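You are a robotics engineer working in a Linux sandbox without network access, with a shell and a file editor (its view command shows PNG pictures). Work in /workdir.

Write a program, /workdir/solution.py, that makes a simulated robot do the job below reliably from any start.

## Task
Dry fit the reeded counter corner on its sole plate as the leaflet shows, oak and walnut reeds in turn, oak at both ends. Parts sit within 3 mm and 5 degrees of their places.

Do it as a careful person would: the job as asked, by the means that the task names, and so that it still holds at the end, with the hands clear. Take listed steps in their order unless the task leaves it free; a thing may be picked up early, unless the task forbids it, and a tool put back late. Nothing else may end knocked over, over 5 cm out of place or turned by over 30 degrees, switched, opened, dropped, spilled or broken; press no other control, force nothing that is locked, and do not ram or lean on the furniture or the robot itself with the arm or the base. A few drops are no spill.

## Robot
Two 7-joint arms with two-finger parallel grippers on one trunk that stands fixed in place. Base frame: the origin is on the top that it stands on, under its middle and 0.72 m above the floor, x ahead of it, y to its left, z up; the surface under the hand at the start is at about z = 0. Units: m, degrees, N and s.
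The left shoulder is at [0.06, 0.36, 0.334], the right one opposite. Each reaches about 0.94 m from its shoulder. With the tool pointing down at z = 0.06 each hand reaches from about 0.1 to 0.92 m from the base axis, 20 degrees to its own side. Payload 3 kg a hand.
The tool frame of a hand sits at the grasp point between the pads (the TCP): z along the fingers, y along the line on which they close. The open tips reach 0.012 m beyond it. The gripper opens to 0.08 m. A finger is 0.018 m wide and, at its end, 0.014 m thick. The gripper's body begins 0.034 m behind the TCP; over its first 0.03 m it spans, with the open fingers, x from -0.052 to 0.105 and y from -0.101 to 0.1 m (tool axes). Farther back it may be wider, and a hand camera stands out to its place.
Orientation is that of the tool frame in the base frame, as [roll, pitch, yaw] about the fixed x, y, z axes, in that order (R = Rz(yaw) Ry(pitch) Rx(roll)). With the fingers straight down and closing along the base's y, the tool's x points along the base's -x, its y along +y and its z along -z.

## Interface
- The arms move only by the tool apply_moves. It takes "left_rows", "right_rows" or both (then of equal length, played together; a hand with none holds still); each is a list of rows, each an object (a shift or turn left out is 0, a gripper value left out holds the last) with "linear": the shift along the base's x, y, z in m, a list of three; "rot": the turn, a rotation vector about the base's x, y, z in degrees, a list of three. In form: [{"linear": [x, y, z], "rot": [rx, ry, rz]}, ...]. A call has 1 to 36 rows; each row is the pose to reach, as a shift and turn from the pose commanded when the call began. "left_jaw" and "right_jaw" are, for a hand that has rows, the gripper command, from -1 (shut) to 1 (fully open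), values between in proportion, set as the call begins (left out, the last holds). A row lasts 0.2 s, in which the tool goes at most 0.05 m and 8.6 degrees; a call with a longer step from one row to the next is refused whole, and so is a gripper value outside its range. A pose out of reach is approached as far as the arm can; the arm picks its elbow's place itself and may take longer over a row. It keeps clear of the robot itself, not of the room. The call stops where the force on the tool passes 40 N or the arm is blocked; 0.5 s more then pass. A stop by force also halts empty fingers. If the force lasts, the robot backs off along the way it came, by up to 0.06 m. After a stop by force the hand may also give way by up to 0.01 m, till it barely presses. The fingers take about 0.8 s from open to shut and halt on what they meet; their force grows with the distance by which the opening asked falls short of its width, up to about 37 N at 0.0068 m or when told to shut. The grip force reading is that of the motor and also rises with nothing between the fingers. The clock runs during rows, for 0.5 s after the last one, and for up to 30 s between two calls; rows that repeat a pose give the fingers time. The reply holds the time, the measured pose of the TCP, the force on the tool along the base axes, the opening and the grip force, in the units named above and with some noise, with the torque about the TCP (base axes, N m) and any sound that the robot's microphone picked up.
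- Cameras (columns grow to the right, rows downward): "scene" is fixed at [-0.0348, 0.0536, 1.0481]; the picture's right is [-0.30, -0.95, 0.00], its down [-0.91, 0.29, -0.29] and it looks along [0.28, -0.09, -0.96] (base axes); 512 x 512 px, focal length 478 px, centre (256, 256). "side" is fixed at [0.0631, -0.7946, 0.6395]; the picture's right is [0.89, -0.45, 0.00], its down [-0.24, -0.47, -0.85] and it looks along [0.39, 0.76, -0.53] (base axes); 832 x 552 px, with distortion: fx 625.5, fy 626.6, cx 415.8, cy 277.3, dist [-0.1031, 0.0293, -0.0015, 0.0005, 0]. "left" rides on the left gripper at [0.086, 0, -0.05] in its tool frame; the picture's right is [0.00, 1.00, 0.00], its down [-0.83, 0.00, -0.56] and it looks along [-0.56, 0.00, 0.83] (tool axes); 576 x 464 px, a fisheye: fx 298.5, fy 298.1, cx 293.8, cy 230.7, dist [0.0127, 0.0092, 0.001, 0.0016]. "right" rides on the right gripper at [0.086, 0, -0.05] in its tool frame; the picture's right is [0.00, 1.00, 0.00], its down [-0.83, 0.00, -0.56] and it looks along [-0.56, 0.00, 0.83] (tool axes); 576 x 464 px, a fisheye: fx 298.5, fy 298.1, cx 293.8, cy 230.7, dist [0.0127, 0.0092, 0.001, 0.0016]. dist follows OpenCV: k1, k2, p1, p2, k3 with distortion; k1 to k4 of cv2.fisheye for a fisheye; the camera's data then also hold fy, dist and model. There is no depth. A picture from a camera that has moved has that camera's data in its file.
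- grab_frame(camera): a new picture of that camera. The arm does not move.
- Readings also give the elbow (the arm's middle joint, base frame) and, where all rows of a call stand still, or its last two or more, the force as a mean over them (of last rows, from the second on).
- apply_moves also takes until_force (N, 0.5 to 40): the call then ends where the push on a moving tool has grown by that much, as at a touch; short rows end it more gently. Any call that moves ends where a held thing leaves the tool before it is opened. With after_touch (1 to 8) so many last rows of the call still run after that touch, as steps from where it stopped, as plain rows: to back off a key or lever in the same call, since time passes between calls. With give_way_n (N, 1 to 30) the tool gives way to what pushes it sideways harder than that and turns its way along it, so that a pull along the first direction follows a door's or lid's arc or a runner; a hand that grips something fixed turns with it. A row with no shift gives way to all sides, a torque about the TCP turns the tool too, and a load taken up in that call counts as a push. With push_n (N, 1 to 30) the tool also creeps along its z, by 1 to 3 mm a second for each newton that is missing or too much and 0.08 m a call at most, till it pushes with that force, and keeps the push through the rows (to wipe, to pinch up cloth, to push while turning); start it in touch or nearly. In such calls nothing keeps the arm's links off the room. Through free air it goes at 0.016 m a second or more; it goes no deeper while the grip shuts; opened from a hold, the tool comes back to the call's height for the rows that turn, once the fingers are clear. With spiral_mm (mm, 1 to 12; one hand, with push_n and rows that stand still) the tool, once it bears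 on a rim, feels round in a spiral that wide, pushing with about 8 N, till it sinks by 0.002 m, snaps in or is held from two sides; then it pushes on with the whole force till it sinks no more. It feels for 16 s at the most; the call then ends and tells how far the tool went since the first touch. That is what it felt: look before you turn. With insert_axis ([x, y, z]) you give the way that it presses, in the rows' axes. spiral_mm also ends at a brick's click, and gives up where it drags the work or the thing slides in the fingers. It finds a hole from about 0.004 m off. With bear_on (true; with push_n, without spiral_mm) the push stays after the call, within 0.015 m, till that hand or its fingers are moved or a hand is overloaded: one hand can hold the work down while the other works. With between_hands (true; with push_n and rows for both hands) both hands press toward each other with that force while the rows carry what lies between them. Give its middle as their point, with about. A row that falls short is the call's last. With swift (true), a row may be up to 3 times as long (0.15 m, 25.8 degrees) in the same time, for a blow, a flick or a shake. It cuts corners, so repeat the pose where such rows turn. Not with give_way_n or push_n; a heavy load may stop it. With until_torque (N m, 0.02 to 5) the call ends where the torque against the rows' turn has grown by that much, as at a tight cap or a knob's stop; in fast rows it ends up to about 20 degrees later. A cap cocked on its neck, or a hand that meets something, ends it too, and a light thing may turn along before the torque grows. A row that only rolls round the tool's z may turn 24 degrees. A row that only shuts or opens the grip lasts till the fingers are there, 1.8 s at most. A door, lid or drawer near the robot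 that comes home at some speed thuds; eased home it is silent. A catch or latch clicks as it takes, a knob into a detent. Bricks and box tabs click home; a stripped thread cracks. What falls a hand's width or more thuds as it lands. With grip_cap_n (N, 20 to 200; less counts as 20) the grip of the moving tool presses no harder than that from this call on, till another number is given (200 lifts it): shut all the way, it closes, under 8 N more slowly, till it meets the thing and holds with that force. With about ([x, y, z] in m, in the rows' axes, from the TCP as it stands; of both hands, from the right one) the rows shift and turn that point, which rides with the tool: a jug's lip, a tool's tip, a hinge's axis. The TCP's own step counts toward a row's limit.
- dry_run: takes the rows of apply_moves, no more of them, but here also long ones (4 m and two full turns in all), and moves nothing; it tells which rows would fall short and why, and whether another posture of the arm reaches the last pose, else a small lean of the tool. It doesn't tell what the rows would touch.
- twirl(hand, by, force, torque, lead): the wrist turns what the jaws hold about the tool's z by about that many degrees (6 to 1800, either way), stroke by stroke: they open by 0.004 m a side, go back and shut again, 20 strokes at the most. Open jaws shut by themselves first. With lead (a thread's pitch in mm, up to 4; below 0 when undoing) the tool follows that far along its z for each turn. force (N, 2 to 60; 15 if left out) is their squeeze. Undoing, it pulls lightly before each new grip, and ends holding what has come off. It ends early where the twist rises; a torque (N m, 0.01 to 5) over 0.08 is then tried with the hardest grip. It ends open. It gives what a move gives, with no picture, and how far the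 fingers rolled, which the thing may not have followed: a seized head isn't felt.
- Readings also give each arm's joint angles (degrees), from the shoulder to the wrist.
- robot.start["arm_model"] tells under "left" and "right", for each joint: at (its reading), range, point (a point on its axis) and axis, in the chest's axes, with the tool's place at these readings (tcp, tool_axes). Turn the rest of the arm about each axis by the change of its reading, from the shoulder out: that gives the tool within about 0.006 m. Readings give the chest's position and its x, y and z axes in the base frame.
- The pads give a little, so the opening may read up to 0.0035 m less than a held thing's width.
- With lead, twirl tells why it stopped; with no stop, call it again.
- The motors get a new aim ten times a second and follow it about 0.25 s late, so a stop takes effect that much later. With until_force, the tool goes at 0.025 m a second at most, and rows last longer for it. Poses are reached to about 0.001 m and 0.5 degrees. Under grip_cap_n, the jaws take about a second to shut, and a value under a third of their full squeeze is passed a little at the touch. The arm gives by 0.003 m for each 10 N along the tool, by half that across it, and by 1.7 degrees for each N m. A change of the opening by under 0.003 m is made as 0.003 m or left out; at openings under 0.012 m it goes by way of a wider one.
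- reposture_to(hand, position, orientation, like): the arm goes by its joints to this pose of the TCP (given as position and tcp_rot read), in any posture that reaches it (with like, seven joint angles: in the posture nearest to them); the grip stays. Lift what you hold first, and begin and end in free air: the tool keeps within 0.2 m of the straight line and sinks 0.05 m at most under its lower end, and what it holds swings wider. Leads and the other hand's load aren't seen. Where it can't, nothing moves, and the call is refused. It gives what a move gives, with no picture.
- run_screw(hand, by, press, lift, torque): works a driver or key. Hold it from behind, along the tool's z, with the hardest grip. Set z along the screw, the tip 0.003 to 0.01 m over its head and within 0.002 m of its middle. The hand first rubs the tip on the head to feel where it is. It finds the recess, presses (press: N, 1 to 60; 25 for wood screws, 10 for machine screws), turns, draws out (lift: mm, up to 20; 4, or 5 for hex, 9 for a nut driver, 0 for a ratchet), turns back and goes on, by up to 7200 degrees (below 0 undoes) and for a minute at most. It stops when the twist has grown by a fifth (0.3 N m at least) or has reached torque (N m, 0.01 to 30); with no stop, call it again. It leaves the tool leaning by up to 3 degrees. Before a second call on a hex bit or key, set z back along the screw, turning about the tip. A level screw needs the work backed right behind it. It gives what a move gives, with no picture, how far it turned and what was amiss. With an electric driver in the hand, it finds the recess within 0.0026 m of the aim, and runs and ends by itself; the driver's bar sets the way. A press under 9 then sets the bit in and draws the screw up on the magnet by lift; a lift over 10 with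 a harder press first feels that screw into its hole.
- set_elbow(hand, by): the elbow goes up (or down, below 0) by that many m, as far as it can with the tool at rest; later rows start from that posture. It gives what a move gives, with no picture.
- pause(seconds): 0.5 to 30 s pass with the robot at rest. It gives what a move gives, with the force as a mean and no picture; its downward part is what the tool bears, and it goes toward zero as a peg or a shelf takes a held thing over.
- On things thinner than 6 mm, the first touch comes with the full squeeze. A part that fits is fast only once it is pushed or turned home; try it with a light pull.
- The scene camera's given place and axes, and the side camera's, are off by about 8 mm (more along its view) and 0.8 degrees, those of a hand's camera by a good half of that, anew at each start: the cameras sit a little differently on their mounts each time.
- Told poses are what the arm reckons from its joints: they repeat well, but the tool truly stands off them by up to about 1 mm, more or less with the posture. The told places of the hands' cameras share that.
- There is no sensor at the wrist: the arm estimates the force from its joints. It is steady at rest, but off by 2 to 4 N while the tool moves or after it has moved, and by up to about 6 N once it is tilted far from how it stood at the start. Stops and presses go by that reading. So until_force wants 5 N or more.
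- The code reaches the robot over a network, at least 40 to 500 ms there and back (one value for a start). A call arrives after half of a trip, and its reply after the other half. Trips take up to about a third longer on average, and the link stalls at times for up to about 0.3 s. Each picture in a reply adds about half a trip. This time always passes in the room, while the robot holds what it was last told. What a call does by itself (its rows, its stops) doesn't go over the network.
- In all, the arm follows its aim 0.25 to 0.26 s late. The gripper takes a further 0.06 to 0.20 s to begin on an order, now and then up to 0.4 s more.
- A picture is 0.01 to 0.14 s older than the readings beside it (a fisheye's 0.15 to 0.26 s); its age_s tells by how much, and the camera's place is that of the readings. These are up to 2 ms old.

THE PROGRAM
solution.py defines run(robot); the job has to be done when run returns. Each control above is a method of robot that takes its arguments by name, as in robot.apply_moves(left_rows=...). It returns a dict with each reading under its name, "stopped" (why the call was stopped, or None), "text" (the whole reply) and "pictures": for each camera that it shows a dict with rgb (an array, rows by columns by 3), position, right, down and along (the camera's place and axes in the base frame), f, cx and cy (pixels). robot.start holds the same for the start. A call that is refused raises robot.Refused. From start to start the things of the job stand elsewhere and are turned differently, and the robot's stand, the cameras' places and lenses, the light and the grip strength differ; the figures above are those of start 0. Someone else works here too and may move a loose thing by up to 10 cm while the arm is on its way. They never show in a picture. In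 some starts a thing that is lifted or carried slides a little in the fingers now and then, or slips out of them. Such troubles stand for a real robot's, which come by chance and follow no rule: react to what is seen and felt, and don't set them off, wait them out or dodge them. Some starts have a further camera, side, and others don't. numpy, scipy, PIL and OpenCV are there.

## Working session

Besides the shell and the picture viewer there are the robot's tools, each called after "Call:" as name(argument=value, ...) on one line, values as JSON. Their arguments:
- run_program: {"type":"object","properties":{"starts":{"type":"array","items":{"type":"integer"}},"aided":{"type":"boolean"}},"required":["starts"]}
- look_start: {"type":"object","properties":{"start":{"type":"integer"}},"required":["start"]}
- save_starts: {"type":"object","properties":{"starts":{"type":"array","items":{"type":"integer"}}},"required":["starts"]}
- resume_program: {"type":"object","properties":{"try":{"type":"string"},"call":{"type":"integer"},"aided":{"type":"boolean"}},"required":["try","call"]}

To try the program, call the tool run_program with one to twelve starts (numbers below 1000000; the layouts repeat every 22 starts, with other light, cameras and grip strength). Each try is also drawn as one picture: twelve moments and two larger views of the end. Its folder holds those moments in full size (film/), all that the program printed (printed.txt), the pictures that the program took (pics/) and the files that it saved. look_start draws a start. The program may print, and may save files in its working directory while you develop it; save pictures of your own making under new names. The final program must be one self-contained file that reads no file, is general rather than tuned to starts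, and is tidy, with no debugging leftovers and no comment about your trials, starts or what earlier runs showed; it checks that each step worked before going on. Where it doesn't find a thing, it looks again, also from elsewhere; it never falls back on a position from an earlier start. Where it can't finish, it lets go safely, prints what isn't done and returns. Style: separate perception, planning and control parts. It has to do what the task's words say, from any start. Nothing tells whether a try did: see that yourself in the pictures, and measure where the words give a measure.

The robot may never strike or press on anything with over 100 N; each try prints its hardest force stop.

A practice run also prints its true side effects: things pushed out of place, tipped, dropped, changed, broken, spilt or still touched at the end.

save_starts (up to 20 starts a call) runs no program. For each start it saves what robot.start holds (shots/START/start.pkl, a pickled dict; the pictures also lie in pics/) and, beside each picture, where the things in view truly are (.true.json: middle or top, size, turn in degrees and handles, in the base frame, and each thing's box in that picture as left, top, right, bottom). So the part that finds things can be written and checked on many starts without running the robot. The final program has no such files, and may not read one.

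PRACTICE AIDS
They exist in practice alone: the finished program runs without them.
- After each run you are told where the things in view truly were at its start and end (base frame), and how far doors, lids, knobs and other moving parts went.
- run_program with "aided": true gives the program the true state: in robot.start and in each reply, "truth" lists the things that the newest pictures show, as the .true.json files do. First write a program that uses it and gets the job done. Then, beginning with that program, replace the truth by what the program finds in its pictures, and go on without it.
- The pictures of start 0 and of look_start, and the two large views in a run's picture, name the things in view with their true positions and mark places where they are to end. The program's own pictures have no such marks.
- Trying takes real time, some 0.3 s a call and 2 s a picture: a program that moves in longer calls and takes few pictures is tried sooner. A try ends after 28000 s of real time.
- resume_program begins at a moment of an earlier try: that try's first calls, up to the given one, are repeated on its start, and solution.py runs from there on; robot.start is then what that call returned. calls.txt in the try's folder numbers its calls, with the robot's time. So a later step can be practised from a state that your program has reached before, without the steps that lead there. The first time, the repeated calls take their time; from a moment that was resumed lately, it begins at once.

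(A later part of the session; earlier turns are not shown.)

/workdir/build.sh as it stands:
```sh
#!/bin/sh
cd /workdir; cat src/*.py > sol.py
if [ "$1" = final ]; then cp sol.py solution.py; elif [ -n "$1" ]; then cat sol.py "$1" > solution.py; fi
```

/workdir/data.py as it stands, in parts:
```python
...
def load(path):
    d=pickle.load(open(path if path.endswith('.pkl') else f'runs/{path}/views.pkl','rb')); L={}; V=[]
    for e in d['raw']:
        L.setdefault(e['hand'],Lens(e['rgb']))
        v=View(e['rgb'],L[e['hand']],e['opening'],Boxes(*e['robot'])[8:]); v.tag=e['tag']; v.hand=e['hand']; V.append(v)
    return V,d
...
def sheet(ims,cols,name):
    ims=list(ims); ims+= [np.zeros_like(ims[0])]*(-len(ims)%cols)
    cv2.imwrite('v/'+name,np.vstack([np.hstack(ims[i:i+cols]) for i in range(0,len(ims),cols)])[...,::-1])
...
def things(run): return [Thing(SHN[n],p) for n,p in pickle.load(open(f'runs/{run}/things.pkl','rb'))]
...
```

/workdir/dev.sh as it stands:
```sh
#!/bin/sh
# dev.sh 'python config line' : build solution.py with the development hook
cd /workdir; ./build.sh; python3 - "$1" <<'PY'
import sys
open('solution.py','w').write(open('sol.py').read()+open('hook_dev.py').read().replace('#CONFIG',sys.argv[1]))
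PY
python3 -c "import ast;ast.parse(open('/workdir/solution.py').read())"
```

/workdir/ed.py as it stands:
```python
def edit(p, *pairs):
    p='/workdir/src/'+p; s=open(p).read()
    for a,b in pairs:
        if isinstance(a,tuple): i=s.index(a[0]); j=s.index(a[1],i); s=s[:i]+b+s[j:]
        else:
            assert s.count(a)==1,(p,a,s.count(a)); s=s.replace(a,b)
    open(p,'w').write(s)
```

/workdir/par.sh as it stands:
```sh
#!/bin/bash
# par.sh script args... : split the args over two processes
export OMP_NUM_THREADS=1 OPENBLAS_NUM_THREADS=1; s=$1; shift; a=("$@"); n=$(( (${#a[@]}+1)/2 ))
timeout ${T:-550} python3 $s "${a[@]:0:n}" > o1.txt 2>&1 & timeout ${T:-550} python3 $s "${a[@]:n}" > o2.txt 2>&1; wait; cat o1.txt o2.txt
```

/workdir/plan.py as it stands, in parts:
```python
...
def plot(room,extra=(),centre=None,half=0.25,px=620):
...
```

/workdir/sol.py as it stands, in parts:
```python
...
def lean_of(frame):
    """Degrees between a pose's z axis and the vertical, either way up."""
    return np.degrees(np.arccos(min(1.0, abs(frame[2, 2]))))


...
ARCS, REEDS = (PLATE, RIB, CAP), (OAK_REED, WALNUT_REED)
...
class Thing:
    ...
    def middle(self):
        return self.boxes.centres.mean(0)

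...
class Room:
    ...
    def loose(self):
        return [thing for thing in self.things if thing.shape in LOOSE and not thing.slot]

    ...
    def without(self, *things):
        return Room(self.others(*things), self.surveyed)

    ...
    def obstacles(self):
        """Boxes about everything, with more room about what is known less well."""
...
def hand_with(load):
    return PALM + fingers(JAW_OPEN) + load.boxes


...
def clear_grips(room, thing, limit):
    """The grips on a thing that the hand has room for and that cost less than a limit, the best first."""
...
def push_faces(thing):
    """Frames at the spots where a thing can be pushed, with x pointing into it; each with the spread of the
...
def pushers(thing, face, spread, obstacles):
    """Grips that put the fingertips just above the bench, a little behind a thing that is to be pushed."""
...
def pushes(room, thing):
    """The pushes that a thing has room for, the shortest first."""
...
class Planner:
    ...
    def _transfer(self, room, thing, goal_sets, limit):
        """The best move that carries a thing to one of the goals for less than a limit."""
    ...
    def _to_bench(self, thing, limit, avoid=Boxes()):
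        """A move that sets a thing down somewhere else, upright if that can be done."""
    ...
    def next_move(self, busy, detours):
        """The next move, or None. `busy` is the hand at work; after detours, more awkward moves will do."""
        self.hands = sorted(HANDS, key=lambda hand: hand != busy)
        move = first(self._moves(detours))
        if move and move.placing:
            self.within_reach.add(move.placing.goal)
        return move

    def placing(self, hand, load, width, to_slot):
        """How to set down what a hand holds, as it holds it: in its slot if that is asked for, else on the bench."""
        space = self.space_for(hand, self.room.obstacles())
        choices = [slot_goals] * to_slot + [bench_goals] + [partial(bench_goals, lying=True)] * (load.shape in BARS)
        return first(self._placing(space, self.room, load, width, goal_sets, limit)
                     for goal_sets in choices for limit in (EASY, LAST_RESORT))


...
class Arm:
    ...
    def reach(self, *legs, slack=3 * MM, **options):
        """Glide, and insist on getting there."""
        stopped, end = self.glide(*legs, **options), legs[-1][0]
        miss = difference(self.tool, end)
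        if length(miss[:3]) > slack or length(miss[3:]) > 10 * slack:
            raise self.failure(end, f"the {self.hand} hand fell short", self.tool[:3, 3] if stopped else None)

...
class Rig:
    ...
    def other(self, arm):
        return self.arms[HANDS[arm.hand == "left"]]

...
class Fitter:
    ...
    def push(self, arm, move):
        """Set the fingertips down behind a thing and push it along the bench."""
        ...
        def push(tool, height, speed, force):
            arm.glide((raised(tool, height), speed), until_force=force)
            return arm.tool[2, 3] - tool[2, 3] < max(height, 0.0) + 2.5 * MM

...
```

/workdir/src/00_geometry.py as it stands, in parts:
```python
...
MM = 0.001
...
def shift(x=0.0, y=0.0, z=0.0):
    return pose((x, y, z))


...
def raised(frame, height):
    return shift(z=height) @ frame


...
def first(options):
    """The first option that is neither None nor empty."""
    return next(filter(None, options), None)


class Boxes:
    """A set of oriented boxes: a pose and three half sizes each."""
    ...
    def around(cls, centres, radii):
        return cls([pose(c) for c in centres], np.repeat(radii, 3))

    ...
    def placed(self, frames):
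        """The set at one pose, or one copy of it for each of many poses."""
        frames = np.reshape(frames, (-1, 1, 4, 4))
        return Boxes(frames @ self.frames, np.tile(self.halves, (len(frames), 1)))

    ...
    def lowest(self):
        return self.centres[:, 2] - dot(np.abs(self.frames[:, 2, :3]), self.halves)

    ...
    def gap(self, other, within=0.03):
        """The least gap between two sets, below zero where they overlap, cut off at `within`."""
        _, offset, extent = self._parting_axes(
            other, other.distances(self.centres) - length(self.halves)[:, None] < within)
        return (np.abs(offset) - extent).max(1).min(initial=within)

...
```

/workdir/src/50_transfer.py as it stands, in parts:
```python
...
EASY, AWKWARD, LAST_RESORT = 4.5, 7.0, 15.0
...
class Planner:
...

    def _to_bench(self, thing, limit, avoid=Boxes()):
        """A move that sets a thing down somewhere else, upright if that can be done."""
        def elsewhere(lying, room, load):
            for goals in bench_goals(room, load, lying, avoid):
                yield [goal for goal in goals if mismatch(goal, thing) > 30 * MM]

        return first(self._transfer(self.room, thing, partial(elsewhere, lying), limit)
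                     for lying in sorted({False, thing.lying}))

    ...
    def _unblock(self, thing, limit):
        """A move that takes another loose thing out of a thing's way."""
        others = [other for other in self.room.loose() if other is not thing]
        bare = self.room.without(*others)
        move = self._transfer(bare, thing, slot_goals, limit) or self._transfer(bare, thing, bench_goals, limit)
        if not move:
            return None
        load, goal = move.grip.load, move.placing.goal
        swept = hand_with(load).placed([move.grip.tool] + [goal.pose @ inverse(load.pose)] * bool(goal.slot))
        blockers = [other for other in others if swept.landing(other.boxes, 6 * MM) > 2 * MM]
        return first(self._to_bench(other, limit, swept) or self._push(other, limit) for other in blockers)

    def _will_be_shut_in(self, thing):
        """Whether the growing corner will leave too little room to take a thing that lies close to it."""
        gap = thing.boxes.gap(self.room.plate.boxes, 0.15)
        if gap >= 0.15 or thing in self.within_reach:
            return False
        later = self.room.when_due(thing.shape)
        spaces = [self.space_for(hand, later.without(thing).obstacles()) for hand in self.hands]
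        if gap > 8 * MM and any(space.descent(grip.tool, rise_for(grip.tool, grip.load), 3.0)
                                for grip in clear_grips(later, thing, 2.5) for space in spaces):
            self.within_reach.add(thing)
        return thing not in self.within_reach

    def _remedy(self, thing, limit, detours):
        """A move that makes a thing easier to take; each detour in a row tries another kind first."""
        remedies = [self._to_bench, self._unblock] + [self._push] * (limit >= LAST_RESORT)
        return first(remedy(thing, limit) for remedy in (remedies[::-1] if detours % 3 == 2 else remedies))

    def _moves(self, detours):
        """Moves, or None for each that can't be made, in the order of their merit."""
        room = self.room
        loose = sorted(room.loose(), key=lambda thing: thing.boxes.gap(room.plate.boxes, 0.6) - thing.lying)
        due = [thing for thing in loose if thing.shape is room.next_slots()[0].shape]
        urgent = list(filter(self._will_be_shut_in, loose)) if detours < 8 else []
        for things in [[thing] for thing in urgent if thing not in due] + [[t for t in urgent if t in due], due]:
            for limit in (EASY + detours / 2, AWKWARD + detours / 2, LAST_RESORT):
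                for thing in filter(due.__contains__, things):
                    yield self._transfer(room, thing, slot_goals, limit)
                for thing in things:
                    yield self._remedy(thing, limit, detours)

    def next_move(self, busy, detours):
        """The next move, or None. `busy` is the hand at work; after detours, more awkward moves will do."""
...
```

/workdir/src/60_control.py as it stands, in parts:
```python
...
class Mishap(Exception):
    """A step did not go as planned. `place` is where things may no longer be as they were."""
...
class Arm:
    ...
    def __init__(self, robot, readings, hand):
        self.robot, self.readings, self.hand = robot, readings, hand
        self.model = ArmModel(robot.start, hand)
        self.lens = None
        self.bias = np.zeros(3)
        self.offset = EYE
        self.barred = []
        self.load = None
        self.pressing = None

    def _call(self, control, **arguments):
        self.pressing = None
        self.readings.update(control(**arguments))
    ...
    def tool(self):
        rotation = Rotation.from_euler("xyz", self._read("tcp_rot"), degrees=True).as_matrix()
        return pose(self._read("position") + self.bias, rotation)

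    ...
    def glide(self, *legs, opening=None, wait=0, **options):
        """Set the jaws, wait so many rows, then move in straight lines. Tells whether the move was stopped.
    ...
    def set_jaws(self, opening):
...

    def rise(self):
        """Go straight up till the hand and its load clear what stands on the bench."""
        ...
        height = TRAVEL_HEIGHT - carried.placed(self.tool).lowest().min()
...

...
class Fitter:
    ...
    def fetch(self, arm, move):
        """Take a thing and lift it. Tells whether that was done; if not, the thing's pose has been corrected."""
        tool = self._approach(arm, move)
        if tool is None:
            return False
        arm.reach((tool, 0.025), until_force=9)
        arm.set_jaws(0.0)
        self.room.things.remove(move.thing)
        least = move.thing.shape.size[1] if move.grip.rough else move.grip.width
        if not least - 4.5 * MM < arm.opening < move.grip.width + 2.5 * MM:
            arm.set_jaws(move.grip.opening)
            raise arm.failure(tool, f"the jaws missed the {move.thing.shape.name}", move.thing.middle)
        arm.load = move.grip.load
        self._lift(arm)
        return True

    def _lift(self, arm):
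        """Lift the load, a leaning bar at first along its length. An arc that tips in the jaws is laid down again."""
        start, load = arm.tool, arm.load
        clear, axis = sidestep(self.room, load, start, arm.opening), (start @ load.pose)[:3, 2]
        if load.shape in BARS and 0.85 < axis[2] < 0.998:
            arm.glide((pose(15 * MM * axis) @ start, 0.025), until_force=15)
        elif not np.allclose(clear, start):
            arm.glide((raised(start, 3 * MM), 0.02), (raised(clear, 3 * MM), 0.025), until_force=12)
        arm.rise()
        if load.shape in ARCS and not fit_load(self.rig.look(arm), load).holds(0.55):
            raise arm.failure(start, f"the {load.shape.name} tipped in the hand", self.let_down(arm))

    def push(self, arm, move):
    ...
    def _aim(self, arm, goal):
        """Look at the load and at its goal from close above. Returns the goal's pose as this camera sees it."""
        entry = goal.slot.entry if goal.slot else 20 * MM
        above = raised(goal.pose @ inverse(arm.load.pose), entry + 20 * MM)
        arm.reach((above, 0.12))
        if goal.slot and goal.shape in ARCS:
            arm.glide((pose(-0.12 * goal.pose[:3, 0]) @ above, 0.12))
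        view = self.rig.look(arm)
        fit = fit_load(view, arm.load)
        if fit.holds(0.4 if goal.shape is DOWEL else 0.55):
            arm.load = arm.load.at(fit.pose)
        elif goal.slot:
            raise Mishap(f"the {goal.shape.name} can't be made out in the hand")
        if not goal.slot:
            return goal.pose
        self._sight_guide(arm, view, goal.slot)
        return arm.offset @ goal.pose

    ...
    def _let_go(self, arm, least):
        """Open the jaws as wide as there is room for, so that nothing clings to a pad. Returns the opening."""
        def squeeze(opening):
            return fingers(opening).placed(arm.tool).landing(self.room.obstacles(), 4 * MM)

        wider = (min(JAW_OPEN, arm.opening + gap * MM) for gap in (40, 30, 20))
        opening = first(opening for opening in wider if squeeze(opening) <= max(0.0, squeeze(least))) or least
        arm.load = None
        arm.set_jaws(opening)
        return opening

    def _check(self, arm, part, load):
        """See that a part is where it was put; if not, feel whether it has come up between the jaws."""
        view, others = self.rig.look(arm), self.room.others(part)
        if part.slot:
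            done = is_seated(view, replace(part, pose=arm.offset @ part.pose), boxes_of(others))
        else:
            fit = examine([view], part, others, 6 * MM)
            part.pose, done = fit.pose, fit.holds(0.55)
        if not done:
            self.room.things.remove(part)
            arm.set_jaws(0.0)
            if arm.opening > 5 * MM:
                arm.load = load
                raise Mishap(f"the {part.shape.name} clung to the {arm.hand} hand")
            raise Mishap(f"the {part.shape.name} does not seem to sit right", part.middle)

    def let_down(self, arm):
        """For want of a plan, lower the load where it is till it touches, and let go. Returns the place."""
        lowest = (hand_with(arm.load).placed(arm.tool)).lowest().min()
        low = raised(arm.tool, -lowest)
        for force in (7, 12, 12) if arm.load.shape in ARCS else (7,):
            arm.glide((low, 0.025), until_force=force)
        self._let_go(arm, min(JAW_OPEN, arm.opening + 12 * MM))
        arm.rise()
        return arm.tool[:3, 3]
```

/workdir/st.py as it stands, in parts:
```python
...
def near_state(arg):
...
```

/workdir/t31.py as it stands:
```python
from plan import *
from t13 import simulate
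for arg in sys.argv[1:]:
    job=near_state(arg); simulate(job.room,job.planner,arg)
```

```bash
cd /workdir && python3 - <<'E'
from ed import edit
edit('60_control.py',
("""        self.load = None
        self.pressing = None

    def _call""","""        self.load = None
        self.sticky = False
        self.pressing = None

    def _call"""),
("""        arm.load = None
        arm.set_jaws(opening)
        return opening
""","""        arm.load = None
        arm.set_jaws(opening)
        if arm.sticky:
            self._peel(arm)
        return opening

    def _peel(self, arm):
        \"\"\"Press a part that clings to a pad against what it stands on, and work the pad to and fro.\"\"\"
        start, arm.sticky = arm.tool, False
        low = raised(start, -5 * MM)
        arm.glide(*[(low @ shift(0, aside * MM), 0.015) for aside in (0, 6, -6, 0)], (start, 0.025))

    def _feel_for_cling(self, arm, load):
        \"\"\"Shut the raised jaws; a load that has come up between them is held again.\"\"\"
        arm.set_jaws(0.0)
        if arm.opening > 5 * MM:
            arm.load, arm.sticky = load, True
            raise Mishap(f"the {load.shape.name} clung to the {arm.hand} hand")
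"""),
("""        \"\"\"See that a part is where it was put; if not, feel whether it has come up between the jaws.\"\"\"
""","""        \"\"\"See that a part is where it was put.\"\"\"
"""),
("""            arm.set_jaws(0.0)
            if arm.opening > 5 * MM:
                arm.load = load
                raise Mishap(f"the {part.shape.name} clung to the {arm.hand} hand")
            raise""","""            self._feel_for_cling(arm, load)
            raise"""),
("""        lowest = (hand_with(arm.load).placed(arm.tool)).lowest().min()
        low = raised(arm.tool, -lowest)
        for force in (7, 12, 12) if arm.load.shape in ARCS else (7,):
""","""        load = arm.load
        low = raised(arm.tool, -hand_with(load).placed(arm.tool).lowest().min())
        for force in (7, 12, 12) if load.shape in ARCS else (7,):
"""),
("""        arm.rise()
        return arm.tool[:3, 3]
""","""        arm.rise()
        self._feel_for_cling(arm, load)
        return arm.tool[:3, 3]
"""))
E
grep -n "def shift" -A4 src/00_geometry.py; ls runs/025_start54/state1[789]*.pkl; ./dev.sh '_RESUME=("025_start54",179); _STOP = lambda job: _N[0] > 260'; cat plan.py | head -40
```

```text
37:def shift(x=0.0, y=0.0, z=0.0):
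38-    return pose((x, y, z))
39-
40-
41-def turn(axis, degrees):
runs/025_start54/state179.pkl
runs/025_start54/state190.pkl
from st import *
def plot(room,extra=(),centre=None,half=0.25,px=620):
    x0,y0=(0.33,room.plate.middle[1]) if centre is None else centre[:2]
    k=px/2/half; im=np.full((px,px,3),255,np.uint8)
    f=lambda p:np.stack([px/2-(p[...,1]-y0)*k,px/2-(p[...,0]-x0)*k],-1)
    def boxes(b,col,fill):
        for c in sorted(b.corners(),key=lambda c:c[:,2].max()):
            if c[:,2].min()>0.5: continue
            h=cv2.convexHull((f(c)*8).astype(np.int32))
            if fill: cv2.fillPoly(im,[h],col,cv2.LINE_AA,3)
            else: cv2.polylines(im,[h],True,col,1,cv2.LINE_AA,3)
    boxes(TRUNK+CAMERA_POST,(210,210,210),True); boxes(BRACKETS.placed(room.plate.pose),(90,90,90),True)
    C={'stud':(0,170,0),'dowel':(255,0,255),'oak reed':(220,170,0),'walnut reed':(120,40,0),'top rib':(230,220,150),'cap':(200,130,60)}
    for t in sorted(room.things,key=lambda t:t.middle[2]): boxes(t.boxes,C.get(t.shape.name,(170,190,220)),True)
    for b,col in extra: boxes(b,col,False)
    cv2.rectangle(im,(0,0),(px-1,px-1),(0,0,0))
    return im
if __name__=='__main__':
    ims=[]
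    for run,call,c in (('024_start40',84,(.25,-.28)),('024_start41',232,(.52,-.5)),('024_start43',68,(.33,.08)),('024_start36',68,(.45,-.25))):
        import os
        calls=sorted(int(f.split('state')[-1][:-4]) for f in glob.glob(f'runs/{run}/state*.pkl')); call=min(calls,key=lambda n:abs(n-call))
        ims.append(plot(state(run,call).room,centre=c,half=.22,px=520))
    sheet(ims,2,'a.png')
```

Call:
resume_program(try="025_start54", call=179, aided=true)

```text
start 54: the program ran to its end; ended at 469 s after 85 calls; force stops 0; side effects: none; picture: runs/029_start54/film.png
truly, at the start (base frame, m): curved top rib middle [0.169, 0.074, 0.009], turned 89.0 degrees; curved oak cap middle [0.118, -0.574, 0.011], turned 78.0 degrees; oak reed middle [0.376, 0.125, 0.059], turned -84.0 degrees; walnut reed middle [0.381, 0.072, 0.059], turned -84.0 degrees; oak reed middle [0.386, 0.018, 0.059], turned -84.0 degrees; walnut reed middle [0.434, 0.104, 0.059], turned -84.0 degrees; oak reed middle [0.44, 0.05, 0.059], turned -84.0 degrees; walnut reed middle [0.392, -0.036, 0.059], turned -84.0 degrees; oak reed middle [0.445, -0.004, 0.059], turned -84.0 degrees; walnut reed middle [0.45, -0.057, 0.059], turned -84.0 degrees; oak reed middle [0.397, -0.09, 0.059], turned -84.0 degrees; plywood stud middle [0.456, -0.614, 0.051], turned -131.0 degrees; plywood stud middle [0.276, -0.367, 0.051], turned 146.0 degrees; plywood stud middle [0.409, -0.201, 0.051], turned 1.0 degrees; plywood stud middle [0.335, -0.602, 0.051], turned -42.0 degrees; beech dowel middle [0.477, -0.315, 0.014], turned -168.0 degrees
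truly, at the end (base frame, m): curved top rib middle [0.239, -0.15, 0.103], turned -90.0 degrees; curved oak cap middle [0.118, -0.574, 0.011], turned 78.0 degrees; oak reed middle [0.376, 0.125, 0.059], turned -84.0 degrees; walnut reed middle [0.381, 0.072, 0.059], turned -84.0 degrees; oak reed middle [0.386, 0.018, 0.059], turned -84.0 degrees; walnut reed middle [0.434, 0.104, 0.059], turned -84.0 degrees; oak reed middle [0.44, 0.05, 0.059], turned -84.0 degrees; walnut reed middle [0.392, -0.036, 0.059], turned -84.0 degrees; oak reed middle [0.445, -0.004, 0.059], turned -84.0 degrees; walnut reed middle [0.45, -0.057, 0.059], turned -84.0 degrees; oak reed middle [0.397, -0.09, 0.059], turned -84.0 degrees; plywood stud middle [0.235, -0.182, 0.059], turned -78.0 degrees; plywood stud middle [0.26, -0.061, 0.059], turned -126.0 degrees; plywood stud middle [0.261, -0.239, 0.059], turned -54.0 degrees; plywood stud middle [0.235, -0.118, 0.059], turned 78.0 degrees; beech dowel middle [0.477, -0.315, 0.014], turned -168.0 degrees
Setback: the stud clung to the right hand.
Setback: the stud does not seem to sit right.
Not fitted: oak reed, oak reed, oak reed, oak reed, oak reed, walnut reed, walnut reed, walnut reed, walnut reed, dowel, dowel, dowel, cap.
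```

```bash
cd /workdir && cat > t43.py <<'E'
from plan import *
job=near_state('025_start55:556'); room=job.room
d=[t for t in room.loose() if t.shape is DOWEL]
for t in room.loose(): print(t.shape.name,(t.middle*1e3).round(),round(lean_of(t.pose)))
sheet([plot(room,centre=(.2,-.28),half=.2,px=560),plot(room,half=.6,px=560)],2,'a.png')
E
python3 t43.py; grep '^\[' runs/025_start55/log.txt | grep -E "PLAN|MISHAP|RECOUNT" | tail -22 | cut -c1-170
```

```text
cap [ 285. -293.   11.] 0
dowel [ 184. -300.    7.] 90
[226 1241s] PLAN 1s right oak reed [452.6  238.16  58.5 ] -> slot5 cost 0.0/0.0/0.5 lean 0 open 41
[248 1330s] PLAN 1s left oak reed [446.94 345.74  58.5 ] -> slot7 cost 0.0/0.0/0.6 lean 0 open 41
[272 1407s] PLAN 0s left oak reed [503.88 321.68  58.5 ] -> slot8 cost 0.0/0.0/0.5 lean 0 open 41
[295 1477s] PLAN 0s left oak reed [500.77 375.81  58.5 ] -> slot9 cost 0.0/0.0/0.5 lean 0 open 41
[318 1549s] PLAN 0s left oak reed [441.38 453.4   58.5 ] -> slot6 cost 0.0/0.0/1.6 lean 0 open 41
[341 1626s] PLAN 1s right walnut reed [449.69 291.9   58.5 ] -> slot10 cost 0.0/0.0/0.5 lean 0 open 41
[366 1709s] PLAN 0s right walnut reed [507.25 267.44  58.5 ] -> slot11 cost 0.0/0.0/0.5 lean 0 open 41
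[389 1789s] PLAN 0s left walnut reed [444.2  399.57  58.5 ] -> slot12 cost 0.0/0.0/0.5 lean 0 open 41
[414 1867s] PLAN 0s left walnut reed [498.61 429.47  58.5 ] -> slot13 cost 0.0/0.0/0.5 lean 0 open 41
[437 1949s] PLAN 2s left dowel [ 197.04 -308.47   14.  ] -> slot14 cost 2.5/0.0/0.8 lean 15 open 24
[448 1978s] MISHAP the dowel slipped out of the left hand [ 0.2  -0.31  0.1 ]
[463 2018s] RECOUNT 2s lacking {}
[463 2019s] PLAN 1s right dowel [ 580.48 -189.87   14.  ] -> slot14 cost 0.0/0.0/0.3 lean 0 open 32
[477 2068s] MISHAP the dowel slipped out of the right hand [0.37 0.07 0.16]
[489 2112s] RECOUNT 2s lacking {}
[489 2132s] PLAN 20s right dowel [347.69  53.81   6.65] -> [440.    70.26   5.88] cost 8.7/0.0/0.0 lean 44 open 44
[509 2210s] PLAN 0s right dowel [440.41  71.92   5.88] -> slot14 cost 1.3/0.0/0.4 lean 30 open 32
[534 2291s] PLAN 1s right dowel [ 476.19 -404.1    14.  ] -> slot15 cost 0.0/0.0/0.3 lean 0 open 32
[556 2432s] PLAN 69s None
[598 2589s] RECOUNT 3s lacking {}
[598 2643s] PLAN 53s None
[640 2797s] RECOUNT 3s lacking {}
```

View /workdir/v/a.png

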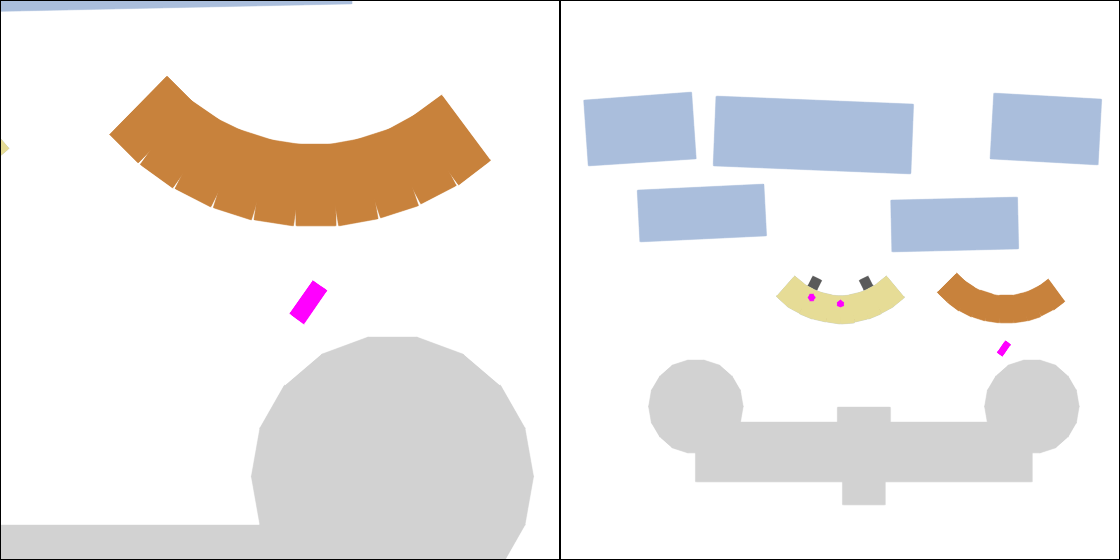

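```bash
cd /workdir && grep '^\[' runs/029_start54/log.txt | cut -c1-150 | head -24; cat src/35_room.py; cat t27.py
```

```text
[184 39s]   load v0 [ 0.03  0.04 -0.12  0.18  0.12 -0.02] sup 0.89 n 152
[185 46s]    move right F [-0.7  0.1 -0.4] w 17.4 z 80.7 stop: stopped in row 14 (right hand): the force on the tool changed by as much as was asked; 
[189 58s]    _check stud v1 [ 3.19 -0.51  0.   -0.    0.   -4.15] sup 0.00 n 113
[190 63s] MISHAP the stud clung to the right hand
[195 77s]   load v2 [-0.09  0.01  0.06  0.41  0.03 -0.01] sup 0.88 n 152
[196 85s]    move right F [-0.1 -2.   0. ] w 17.4 z 80.6 stop: stopped in row 14 (right hand): the force on the tool changed by as much as was asked; 
[201 103s]    _check stud v3 [ 3.61 -2.1  -0.    0.    0.    0.82] sup 0.00 n 118
[202 106s] MISHAP the stud does not seem to sit right [ 0.44 -0.19  0.05]
[214 152s] RECOUNT 4s lacking {}
[214 153s] PLAN 1s left stud [ 440.5  -174.25   51.  ] -> slot3 cost 0.8/0.0/0.0 lean 0 open 38
[218 173s]    _spot stud v8 [-1.66  0.67  0.   -0.   -0.   -0.17] sup 0.90 n 93
[221 180s]    _spot stud v9 [-0.33 -0.08  0.    0.   -0.    0.16] sup 0.90 n 226
[223 185s]    move left F [ 1.4  0.6 -0.6] w 37.4 z 86.9 stop: None 
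[229 212s]   load v10 [-0.86 -0.02 -1.12  0.19  0.94 -0.14] sup 0.81 n 152
[229 212s]   guide [-0.98  0.28  0.3   0.04  0.02 -0.07]
[232 223s]    move left F [-0.2  0.6  0.8] w 17.7 z 104.1 stop: None 
[233 226s]    move left F [-0.5  1.   5.2] w 17.7 z 95.4 stop: None 
[237 236s]   seat v11 True
[237 237s] PLAN 1s left top rib [171.01  75.19   9.  ] -> slot4 cost 0.1/1.3/0.3 lean 0 open 78
[240 246s]    _spot top rib v12 [-0.51 -0.16  0.   -0.    0.   -0.  ] sup 1.00 n 548
[243 253s]    _spot top rib v13 [-0.07 -0.32  0.   -0.    0.    0.04] sup 0.95 n 1045
[245 258s]    move left F [1.1 1.4 2.4] w 77.5 z 15.3 stop: None 
[249 276s]   load v14 [ 0.21  0.1  -0.71  0.3  -0.27 -0.03] sup 0.87 n 409
[254 305s]   load v15 [ 0.06  0.06 -0.74  0.24 -0.24 -0.04] sup 0.85 n 410
# =============================================================================
# Planning: the room
# =============================================================================

UNSEEN = Boxes.spanning((-150, 1000, -900, 900, 0, 130), (450, 1000, -900, 900, 0, 310))
# From the middle of the bench: the low partition that runs aslant on its left, and how far the arms may stray.
SIDES = (Boxes.spanning((-600, 1500, 0, 400, 0, 315)).placed(shift(y=0.915) @ turn("z", -14.6))
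         + Boxes.spanning((-500, 1500, 950, 1100, 0, 1500), (-500, 1500, -1100, -900, 0, 1500)))
FARTHEST_RIGHT = -0.2
BERTHS = {LEAFLET: 6 * MM, CARTON: 3 * MM}


class Room:
    """What stands where, as far as it is known. A thing in a hand is not part of it."""

    def __init__(self, things=(), surveyed=False):
        self.things = list(things)
        self.surveyed = surveyed

    def of(self, shape):
        return [thing for thing in self.things if thing.shape is shape]

    @property
    def plate(self):
        return self.of(PLATE)[0]

    def loose(self):
        return [thing for thing in self.things if thing.shape in LOOSE and not thing.slot]

    def others(self, *things):
        return [thing for thing in self.things if thing not in things]

    def without(self, *things):
        return Room(self.others(*things), self.surveyed)

    def lacking(self, shape):
        return STOCK[shape] - len(self.of(shape))

    def missing(self):
        """How many of the parts are nowhere known to be."""
        return sum(self.lacking(shape) for shape in LOOSE)

    def bench(self, border=0.0):
        """The bench top as (x0, x1, y0, y1); the sole plate is fixed half way along it."""
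        middle = self.plate.middle[1]
        return (-0.1 + border, 0.75 - border, middle - 0.62 + border, middle + 0.62 - border)

    def open_slots(self):
        filled = [thing.slot for thing in self.things]
        return [slot for slot in SLOTS if slot not in filled]

    def next_slots(self):
        """The open slots of the leaflet's present step."""
        slots = self.open_slots()
        return [slot for slot in slots if slot.shape is slots[0].shape]

    def seated(self, slot):
        return Thing(slot.shape, self.plate.pose @ slot.place, slot)

    def admit(self, thing):
        """Add a thing that has been found; if it sits in an open slot, it counts as fitted."""
        seats = [self.seated(slot) for slot in self.open_slots() if slot.shape is thing.shape]
        self.things.append(first(seat for seat in seats if mismatch(thing, seat) < 2.5 * MM) or thing)

    def when_due(self, shape):
        """The room as it will be when the last part of a shape is to be fetched."""
        slots = self.open_slots()
        before = slots[:max(k for k, slot in enumerate(slots) if slot.shape is shape)]
        used = [thing for thing in self.loose() if thing.shape in {slot.shape for slot in before} - {shape}]
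        return Room(self.others(*used) + [self.seated(slot) for slot in before], self.surveyed)

    def obstacles(self):
        """Boxes about everything, with more room about what is known less well."""
        sets = [CAMERA_POST, TRUNK] + [thing.boxes.grown(BERTHS.get(thing.shape, 0.0)) for thing in self.things]
        if self.of(PLATE):
            sets += [BRACKETS.placed(self.plate.pose), SIDES.placed(shift(y=self.plate.middle[1]))]
        else:
            sets.append(SIDES[:1].placed(shift(y=FARTHEST_RIGHT)))
        if not self.surveyed:
            sets.append(UNSEEN[:1])
        if not self.of(LEAFLET):
            sets.append(UNSEEN[1:].placed(shift(x=0.04 * self.surveyed)))
        return Boxes.joined(sets)


# drop coverage of the planner: python3 t27.py KIND N SEED
from t13 import *
kind,N,seed=sys.argv[1],int(sys.argv[2]),int(sys.argv[3]); rng=np.random.default_rng(seed)
shape={'dowel':DOWEL,'reed':WALNUT_REED,'oak':OAK_REED,'stud':STUD}[kind]
only=[int(a) for a in sys.argv[4:]]
def scene():
    run=RUNS[rng.integers(len(RUNS))]; room,rig,P=setup(run)
    slots=[k for k,s in enumerate(SLOTS) if s.shape is shape]; upto=slots[rng.integers(len(slots))]
    for s in SLOTS[:upto]:
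        t=min((t for t in room.loose() if t.shape is s.shape),key=lambda t:length(t.middle-room.plate.middle)); room.things.remove(t); room.things.append(room.seated(s))
    for t in room.loose():   # things near the plate would have been parked
        if t.shape is not shape and t.shape not in REEDS and P._will_be_shut_in(t): room.things.remove(t)
    mine=[t for t in room.loose() if t.shape is shape]; src=mine[rng.integers(len(mine))]
    for t in mine:
        if t is src or shape not in REEDS: room.things.remove(t)
    dst=room.seated(SLOTS[upto]).middle
    while True:
        p=src.middle+rng.uniform()*(dst-src.middle)+rng.normal(0,0.05,3); p[2]=shape.size[1]/2
        t=Thing(shape,pose(p)@turn('z',rng.uniform(0,360))@turn('x',90))
        if t.boxes.gap(room.obstacles())>0.001 and p[0]>0.08: break
    room.things.append(t); return run,room,P,t
bad=0
for n in range(N):
    run,room,P,t=scene()
    if only and n not in only: continue
    hist=[]; t0=time.time(); d0=t.boxes.gap(room.plate.boxes,0.3); rel=inverse(room.plate.pose)@t.pose
    for t2 in room.loose():
        if t2.shape is shape and t2 is not t: t2.slot=Slot(shape,EYE,0,0,RIB)
    for det in range(6):
        m=P.next_move('left',det)
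        if not m: hist.append('STUCK'); bad+=1; break
        room.things.remove(m.thing); goal=m.placing.goal if m.placing else m.thing.at(m.push.slide@m.thing.pose); room.things.append(goal)
        hist.append('%s%s%.0f'%('' if m.thing.shape is shape else m.thing.shape.name[:3]+':','slot' if goal.slot else ('lay' if goal.lying else 'park') if m.placing else 'push',m.grip.cost+m.reach.cost))
        if goal.slot and goal.shape is shape: break
    else: hist.append('LOOP'); bad+=1
    if hist[-1]=='STUCK':
        t=[x for x in room.loose() if x.shape is shape][0]
        near=min(room.others(t,room.plate,*[x for x in room.things if x.slot]),key=lambda o:t.boxes.gap(o.boxes,0.2))
        hist+=[t.middle[:2].round(2).tolist(),near.shape.name,round(t.boxes.gap(near.boxes,.2)*1e3),'grips',len(list(clear_grips(room,t,15)))]
    if len(hist)>1:
        r=length(rel[:2,3]); print(n,run[4:],'gap %.0f r %.0f at %.0f axis %.0f'%(d0*1e3,r*1e3,np.degrees(np.arctan2(rel[1,3],rel[0,3])),np.degrees(np.arccos(abs(rel[:2,2]@rel[:2,3])/r))),hist,'%.0fs'%(time.time()-t0),flush=True)
print(kind,'bad',bad,'of',N)
```

```bash
cd /workdir; cat t13.py; cat > t43.py <<'E'
from plan import *
from t13 import simulate
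job=near_state('025_start55:556'); room=job.room
room.things.remove(room.of(CAP)[0])
import time; t=time.time(); m=job.planner.next_move('right',0); print(time.time()-t, m and (m.hand,m.push and m.push.way, m.grip.cost, m.reach.cost))
d=room.loose()[0]
print(len(list(clear_grips(room,d,15))), len(pushes(room,d)))
for face,spread,strays in push_faces(d): print(face[:3,0].round(2), len(list(pushers(d,face,spread,room.without(d).obstacles()))))
E
python3 t43.py; cat src/40_motion.py
```

```text
from data import *
def setup(run,T=None):
    d=pickle.load(open(f'runs/{run}/views.pkl','rb')); room=Room(T or things(run),True)
    class R: start=d['start']
    rig=Rig(R,room)
    for h,a in rig.arms.items(): a.readings[f'{h}_joint angles']=np.degrees(REST)
    return room,rig,Planner(room,lambda h,o:rig.space(rig.arms[h],o))
def simulate(room,P,name,skip=REEDS):
    busy='left'; print(name,end=': '); T0=time.time(); det=0
    for n in range(34):
        if not room.open_slots(): break
        t0=time.time(); m=P.next_move(busy,det)
        if not m or det>7: print('STUCK '+room.next_slots()[0].shape.name,end=''); break
        room.things.remove(m.thing); busy=m.hand
        goal=m.placing.goal if m.placing else m.thing.at(m.push.slide@m.thing.pose); room.things.append(goal); det=0 if goal.slot else det+1
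        tot=m.grip.cost+m.reach.cost+(m.placing.cost if m.placing else 0); dt=time.time()-t0
        if tot>1.2 or dt>4 or not goal.slot:
            print('%s%s:%s %.1f/%.1f/%.1f%s%s%s | '%('' if goal.slot else 'PARK ' if m.placing else 'PUSH ',m.thing.shape.name[:4],busy[0],m.grip.cost,m.reach.cost,m.placing.cost if m.placing else 0,' lean%d'%lean_of(m.grip.tool) if lean_of(m.grip.tool)>3 else '',' %.0fs'%dt if dt>4 else '','' if goal.slot else goal.middle.round(2)),end='',flush=True)
    print('%.0fs'%(time.time()-T0),flush=True)
if __name__=='__main__':
  for run in sys.argv[1:] or RUNS:
    room,rig,P=setup(run); simulate(room,P,run)
3.4023592472076416 ('left', None, np.float64(6.666666666666668), 0.0)
10 50
[ 0.82 -0.57  0.  ] 1
[-0.82  0.57  0.  ] 11
[0.57 0.82 0.  ] 0
[-0.57 -0.82  0.  ] 9
# =============================================================================
# Planning: motions of an arm
# =============================================================================

TRAVEL_HEIGHT = 0.15
EASY_POSTURE = 0.7
# The room to keep between the arms: the robot asks for more in a swing than in a straight move.
ARM_BERTH, SWING_BERTH = 22 * MM, 44 * MM
# How far back the upper arm may lean in a swing.
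BACKMOST = np.radians(-48)


def posture_cost(model, postures):
    """Low for postures that are far from the joints' ends and little twisted."""
    cramp = (np.clip(25 - model.margins(postures), 0, None) ** 2).sum(-1) / 250
    return cramp + 0.5 * (postures[..., [2, 4]] ** 2).sum(-1)


def easy_postures(model, tool, limit):
    """The postures for a tool pose that cost less than a limit, the easiest first."""
    postures = model.postures(tool)
    costs = posture_cost(model, postures)
    order = np.argsort(costs)
    postures = postures[order[costs[order] < limit + EASY_POSTURE]]
    postures = postures[model.margins(postures).min(1) > 3]
    return postures[model.own_gap(postures) > 0]


@lru_cache(maxsize=20000)
def rising_tracks(model, tool, rise, limit):
    """A few unlike ways for an arm to take its tool straight up from a pose (given as a flat tuple)."""
    tool, tried, tracks = np.reshape(tool, (4, 4)), [], []
    for joints in easy_postures(model, tool, limit):
        if len(tried) < 5 and all(np.abs(joints - other).max() > 0.3 for other in tried):
            tried.append(joints)
            track = model.follow(joints, [raised(tool, h) for h in np.linspace(0, rise, 3)])
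            if track is not None and model.margins(track).min() > 3 and model.own_gap(track).min() > 0:
                tracks.append(track)
    return tracks


@dataclass
class Reach:
    """A posture to swing to, and how awkward it is."""
    joints: np.ndarray
    cost: float


class Space:
    """The room that one arm has to move in, given the obstacles and where the other arm is."""

    def __init__(self, model, present, obstacles, other_centres, other_radii, barred=()):
        self.model, self.present, self.obstacles, self.barred = model, present, obstacles, barred
        self.other_centres, self.other_radii = other_centres, other_radii

    def _ball_gaps(self, centres, radii):
        """The gaps of balls from the room and from the other arm."""
        points = centres.reshape(-1, 3)
        close = self.obstacles[self.obstacles.distances(points[::3]).min(0) < 0.2]
        room = np.minimum(close.distances(points).min(1, initial=1.0), points[:, 2])
        arm = (length(points[:, None] - self.other_centres) - self.other_radii).min(1)
        return room.reshape(centres.shape[:-1]) - radii, arm.reshape(centres.shape[:-1]) - radii

    def _is_clear(self, track):
        """Whether the links are safely clear along a rising track; the hand is only checked against the robot."""
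        links = self.model.ball_links
        room, arm = self._ball_gaps(self.model.balls(track)[:, links > 1], self.model.ball_radii[links > 1])
        return room[:, links[links > 1] < 7].min() > 10 * MM and arm.min() > ARM_BERTH and track[-1, 1] > BACKMOST

    def _is_barred(self, tool):
        """Whether the hand has already failed at about this place and turn."""
        steps = [difference(barred, tool) for barred in self.barred]
        return any(length(step[:2]) < 8 * MM and length(step[3:]) < 0.4 for step in steps)

    def travel_gap(self, joints, load):
        """Above zero where the arm, the hand and its load (a thing in the tool's frame) may swing freely."""
        links, tools = self.model.ball_links, self.model.forward(joints)
        centres, radii = self.model.balls(joints)[:, links > 1], self.model.ball_radii[links > 1]
        carried = PALM + fingers(JAW_OPEN)
        if load:
            core = carry(load.pose, load.shape.skin)
            centres = np.concatenate([centres, times(tools[:, None, :3, :3], core) + tools[:, None, :3, 3]], 1)
            radii = np.r_[radii, np.full(len(core), load.shape.size[0] / 2)]
            carried = carried + load.boxes
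        room, arm = self._ball_gaps(centres, radii)
        column = length(centres[:, np.sum(links > 1):, :2] - self.model.shoulder[:2]) - radii[np.sum(links > 1):]
        height = carried.placed(tools).lowest().reshape(len(joints), -1).min(1)
        return np.min([room.min(1) - 15 * MM, arm.min(1) - SWING_BERTH, self.model.own_gap(joints),
                       column.min(1, initial=1.0) - 85 * MM, height - TRAVEL_HEIGHT + 20 * MM,
                       0.3 * (joints[:, 1] - BACKMOST)], 0)

    def _reach(self, track):
        """The reach for the last posture of a track."""
        cost = posture_cost(self.model, track).max() + 0.03 * dot(track[-1] - self.present, track[-1] - self.present)
        return Reach(track[-1], max(0.0, cost - EASY_POSTURE))

    def stand(self, tool, load=None):
        """The best posture for a tool pose in free air, or None."""
        postures = [] if self._is_barred(tool) else easy_postures(self.model, tool, 2.5)[::2]
        clear = postures[self.travel_gap(postures, load) > 0] if len(postures) else []
        return first(self._reach(joints[None]) for joints in clear)

    def descent(self, tool, rise, limit):
        """The best posture from which the tool can come straight down by `rise` to a pose, or None."""
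        if self._is_barred(tool):
            return None
        tracks = rising_tracks(self.model, tuple(tool.round(5).flat), round(rise, 3), 2.5 if limit < 7 else 7.0)
        return first(self._reach(track) for track in tracks if self._is_clear(track))

    def backed_off(self, joints):
        """A posture with the tool drawn level away from the other arm till a swing may begin or end there."""
        for _ in range(4):
            apart = self.model.balls(joints)[:, None] - self.other_centres
            gaps = length(apart) - self.model.ball_radii[:, None] - self.other_radii
            away = unit(apart.reshape(-1, 3)[gaps.argmin()] * (1, 1, 0))
            track = self.model.follow(joints, [pose(20 * MM * away) @ self.model.forward(joints)])
            if gaps.min() > SWING_BERTH or track is None or self.model.margins(track).min() < 3:
                break
            joints = track[-1]
        return joints

    def route(self, start, goal, load, rng, direct=True):
        """Postures through which the arm can swing to the goal in straight lines of its joints, or None."""
        least = min(0.0, self.travel_gap(np.array([start, goal]), load).min() - 4 * MM)

        def free(a, b):
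            return self.travel_gap(np.linspace(a, b, 3 + int(np.abs(b - a).max() / 0.07)), load).min() >= least

        def span(*postures):
            return length(np.diff(postures, axis=0)).sum()

        if direct and free(start, goal):
            return self._split(start, goal)
        outward, inward = [], []
        for spread in (0.15, 0.3, 0.5, 0.8, 1.2):
            vias = start + rng.uniform(-0.1, 1.1, (150, 1)) * (goal - start) + rng.normal(0, spread, (150, 7))
            vias = vias[self.model.margins(vias).min(1) > 8]
            vias = vias[self.travel_gap(vias, load) > 10 * MM] if len(vias) else vias
            for via in sorted(vias, key=lambda v: span(start, v, goal))[:25]:
                there, onward = free(start, via), free(via, goal)
                if there and onward:
                    return self._split(start, via) + self._split(via, goal)
                outward += [via] * int(there)
                inward += [via] * int(onward)
            for a, b in sorted(itertools.product(outward, inward), key=lambda ab: span(start, *ab, goal))[:40]:
                if free(a, b):
                    return self._split(start, a) + self._split(a, b) + self._split(b, goal)
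        return None

    def _split(self, start, end):
        """Cut a swing into pieces in which the tool neither bows out nor sags more than the robot allows."""
        places = self.model.forward(np.linspace(start, end, 13))[:, :3, 3]
        bow = length(places - np.linspace(places[0], places[-1], 13)).max()
        if bow < 0.16 and places[:, 2].min() > places[[0, -1], 2].min() - 0.035:
            return [end]
        return self._split(start, (start + end) / 2) + self._split((start + end) / 2, end)


def viewpoint(target, azimuth, distance, slope=26.0):
    """The tool pose at which the camera, facing along an azimuth, sees a target `slope` degrees off the vertical."""
    tool = turn("z", azimuth) @ turn("y", 26.0 - slope) @ TOOL_DOWN
    ray = carry(turn("z", azimuth) @ turn("y", -slope), -UP)
    return pose(target - distance * ray - carry(tool, CAMERA_MOUNT[:3, 3])) @ tool
```

```bash
cd /workdir && cat > t43.py <<'E'
from plan import *
job=near_state('025_start55:556'); room=job.room; P=job.planner
d=room.of(DOWEL)[-1] if not room.of(DOWEL)[-1].slot else room.of(DOWEL)[0]; d=[t for t in room.loose() if t.shape is DOWEL][0]; cap=room.of(CAP)[0]
import time
bare=room.without(cap)
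for limit in (7,15):
    m=P._transfer(bare,d,slot_goals,limit) or P._transfer(bare,d,bench_goals,limit)
    print(limit,m and (m.hand,m.grip.cost,m.grip.rough,m.placing.goal.middle))
    m=P._transfer(bare,d,partial(bench_goals,lying=True),limit)
    print(limit,m and (m.hand,m.grip.cost,m.grip.rough,m.placing.goal.middle))
    m=P._to_bench(cap,limit); print('cap',m and (m.hand,m.grip.cost,m.reach.cost,m.placing.goal.middle))
E
python3 t43.py
```

```text
7 None
7 ('left', np.float64(6.666666666666668), True, array([0.44 , 0.07 , 0.006]))
cap ('left', np.float64(0.0), 0.0, array([ 0.276, -0.212,  0.011]))
15 None
15 ('left', np.float64(6.666666666666668), True, array([0.44 , 0.07 , 0.006]))
cap ('left', np.float64(0.0), 0.0, array([ 0.276, -0.212,  0.011]))
```

```bash
cd /workdir && python3 - <<'E'
from ed import edit
edit('50_transfer.py',
('''    def _to_bench(self, thing, limit, avoid=Boxes()):
        """A move that sets a thing down somewhere else, upright if that can be done."""
''','''    def _to_bench(self, thing, limit, avoid=Boxes(), ignored=()):
        """A move that sets a thing down somewhere else, upright if that can be done."""
'''),
("""        return first(self._transfer(self.room, thing, partial(elsewhere, lying), limit)
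""","""        return first(self._transfer(self.room.without(*ignored), thing, partial(elsewhere, lying), limit)
"""),
("""        bare = self.room.without(*others)
        move = self._transfer(bare, thing, slot_goals, limit) or self._transfer(bare, thing, bench_goals, limit)
        if not move:
""","""        move = (self._transfer(self.room.without(*others), thing, slot_goals, limit)
                or self._to_bench(thing, limit, ignored=others))
        if not move:
"""),
('''    def _will_be_shut_in(''','''    def _make_room(self, thing):
        """A move that takes one of the loose things that lie near a thing well away from it."""
        yard = Boxes.around(thing.middle[None], np.array([0.15]))
        near = [other for other in self.room.loose() if other is not thing and yard.gap(other.boxes) < -30 * MM]
        return first(self._to_bench(other, AWKWARD, yard) for other in near)

    def _will_be_shut_in('''),
("""                    yield self._remedy(thing, limit, detours)
""","""                    yield self._remedy(thing, limit, detours)
        yield from map(self._make_room, due)
"""))
E
grep -n "def around" -A8 src/00_geometry.py; grep -n "def gap" -A22 src/00_geometry.py; ./build.sh; T=560 ./par.sh t31.py 025_start55:556 025_start55:463
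```

```text
145:    def around(cls, centres, radii):
146-        return cls([pose(c) for c in centres], np.repeat(radii, 3))
147-
148-    @classmethod
149-    def joined(cls, sets):
150-        sets = [cls()] + list(sets)
151-        return cls(np.concatenate([s.frames for s in sets]), np.concatenate([s.halves for s in sets]))
152-
153-    def __len__(self):
198:    def gap(self, other, within=0.03):
199-        """The least gap between two sets, below zero where they overlap, cut off at `within`."""
200-        _, offset, extent = self._parting_axes(
201-            other, other.distances(self.centres) - length(self.halves)[:, None] < within)
202-        return (np.abs(offset) - extent).max(1).min(initial=within)
203-
204-    def landing(self, other, berth):
205-        """How far above its place the set, let down from high up, meets the bench or comes within a berth
206-        to the side of the other boxes. Below zero where it could go on."""
207-        apart = length(other.centres[:, :2] - self.centres[:, None, :2])
208-        axes, offset, extent = self._parting_axes(
209-            other, apart < length(self.halves)[:, None] + length(other.halves) + berth)
210-        slope = np.where(np.abs(axes[..., 2]) < 1e-9, 1e-9, axes[..., 2])
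211-        middle, slack = offset / slope, (extent + berth * length(axes[..., :2])) / np.abs(slope)
212-        low, high = (middle - slack).max(1), (middle + slack).min(1)
213-        return high[low < high].max(initial=-self.lowest().min())
214-
215-    def hits(self, origin, rays):
216-        """How far each unit ray from the origin runs before it enters a box."""
217-        towards = self.centres - origin
218-        ray, box = np.nonzero(rays @ towards.T > np.sqrt(np.maximum(
219-            dot(towards, towards) - dot(self.halves, self.halves), 0)))
220-        axes = self.frames[:, :3, :3]
025_start55:556: PARK cap:l 0.0/0.0/0.0 8s[ 0.45 -0.19  0.04] | PARK dowe:l 6.7/0.0/0.0 lean25 7s[0.44 0.07 0.01] | dowe:l 1.3/0.4/0.4 lean29 | 16s
025_start55:463: PARK cap:l 0.0/0.0/0.0 7s[ 0.45 -0.19  0.04] | PARK dowe:l 6.7/0.0/0.0 lean25 7s[0.44 0.07 0.01] | dowe:l 1.3/0.4/0.4 lean29 | 17s
```

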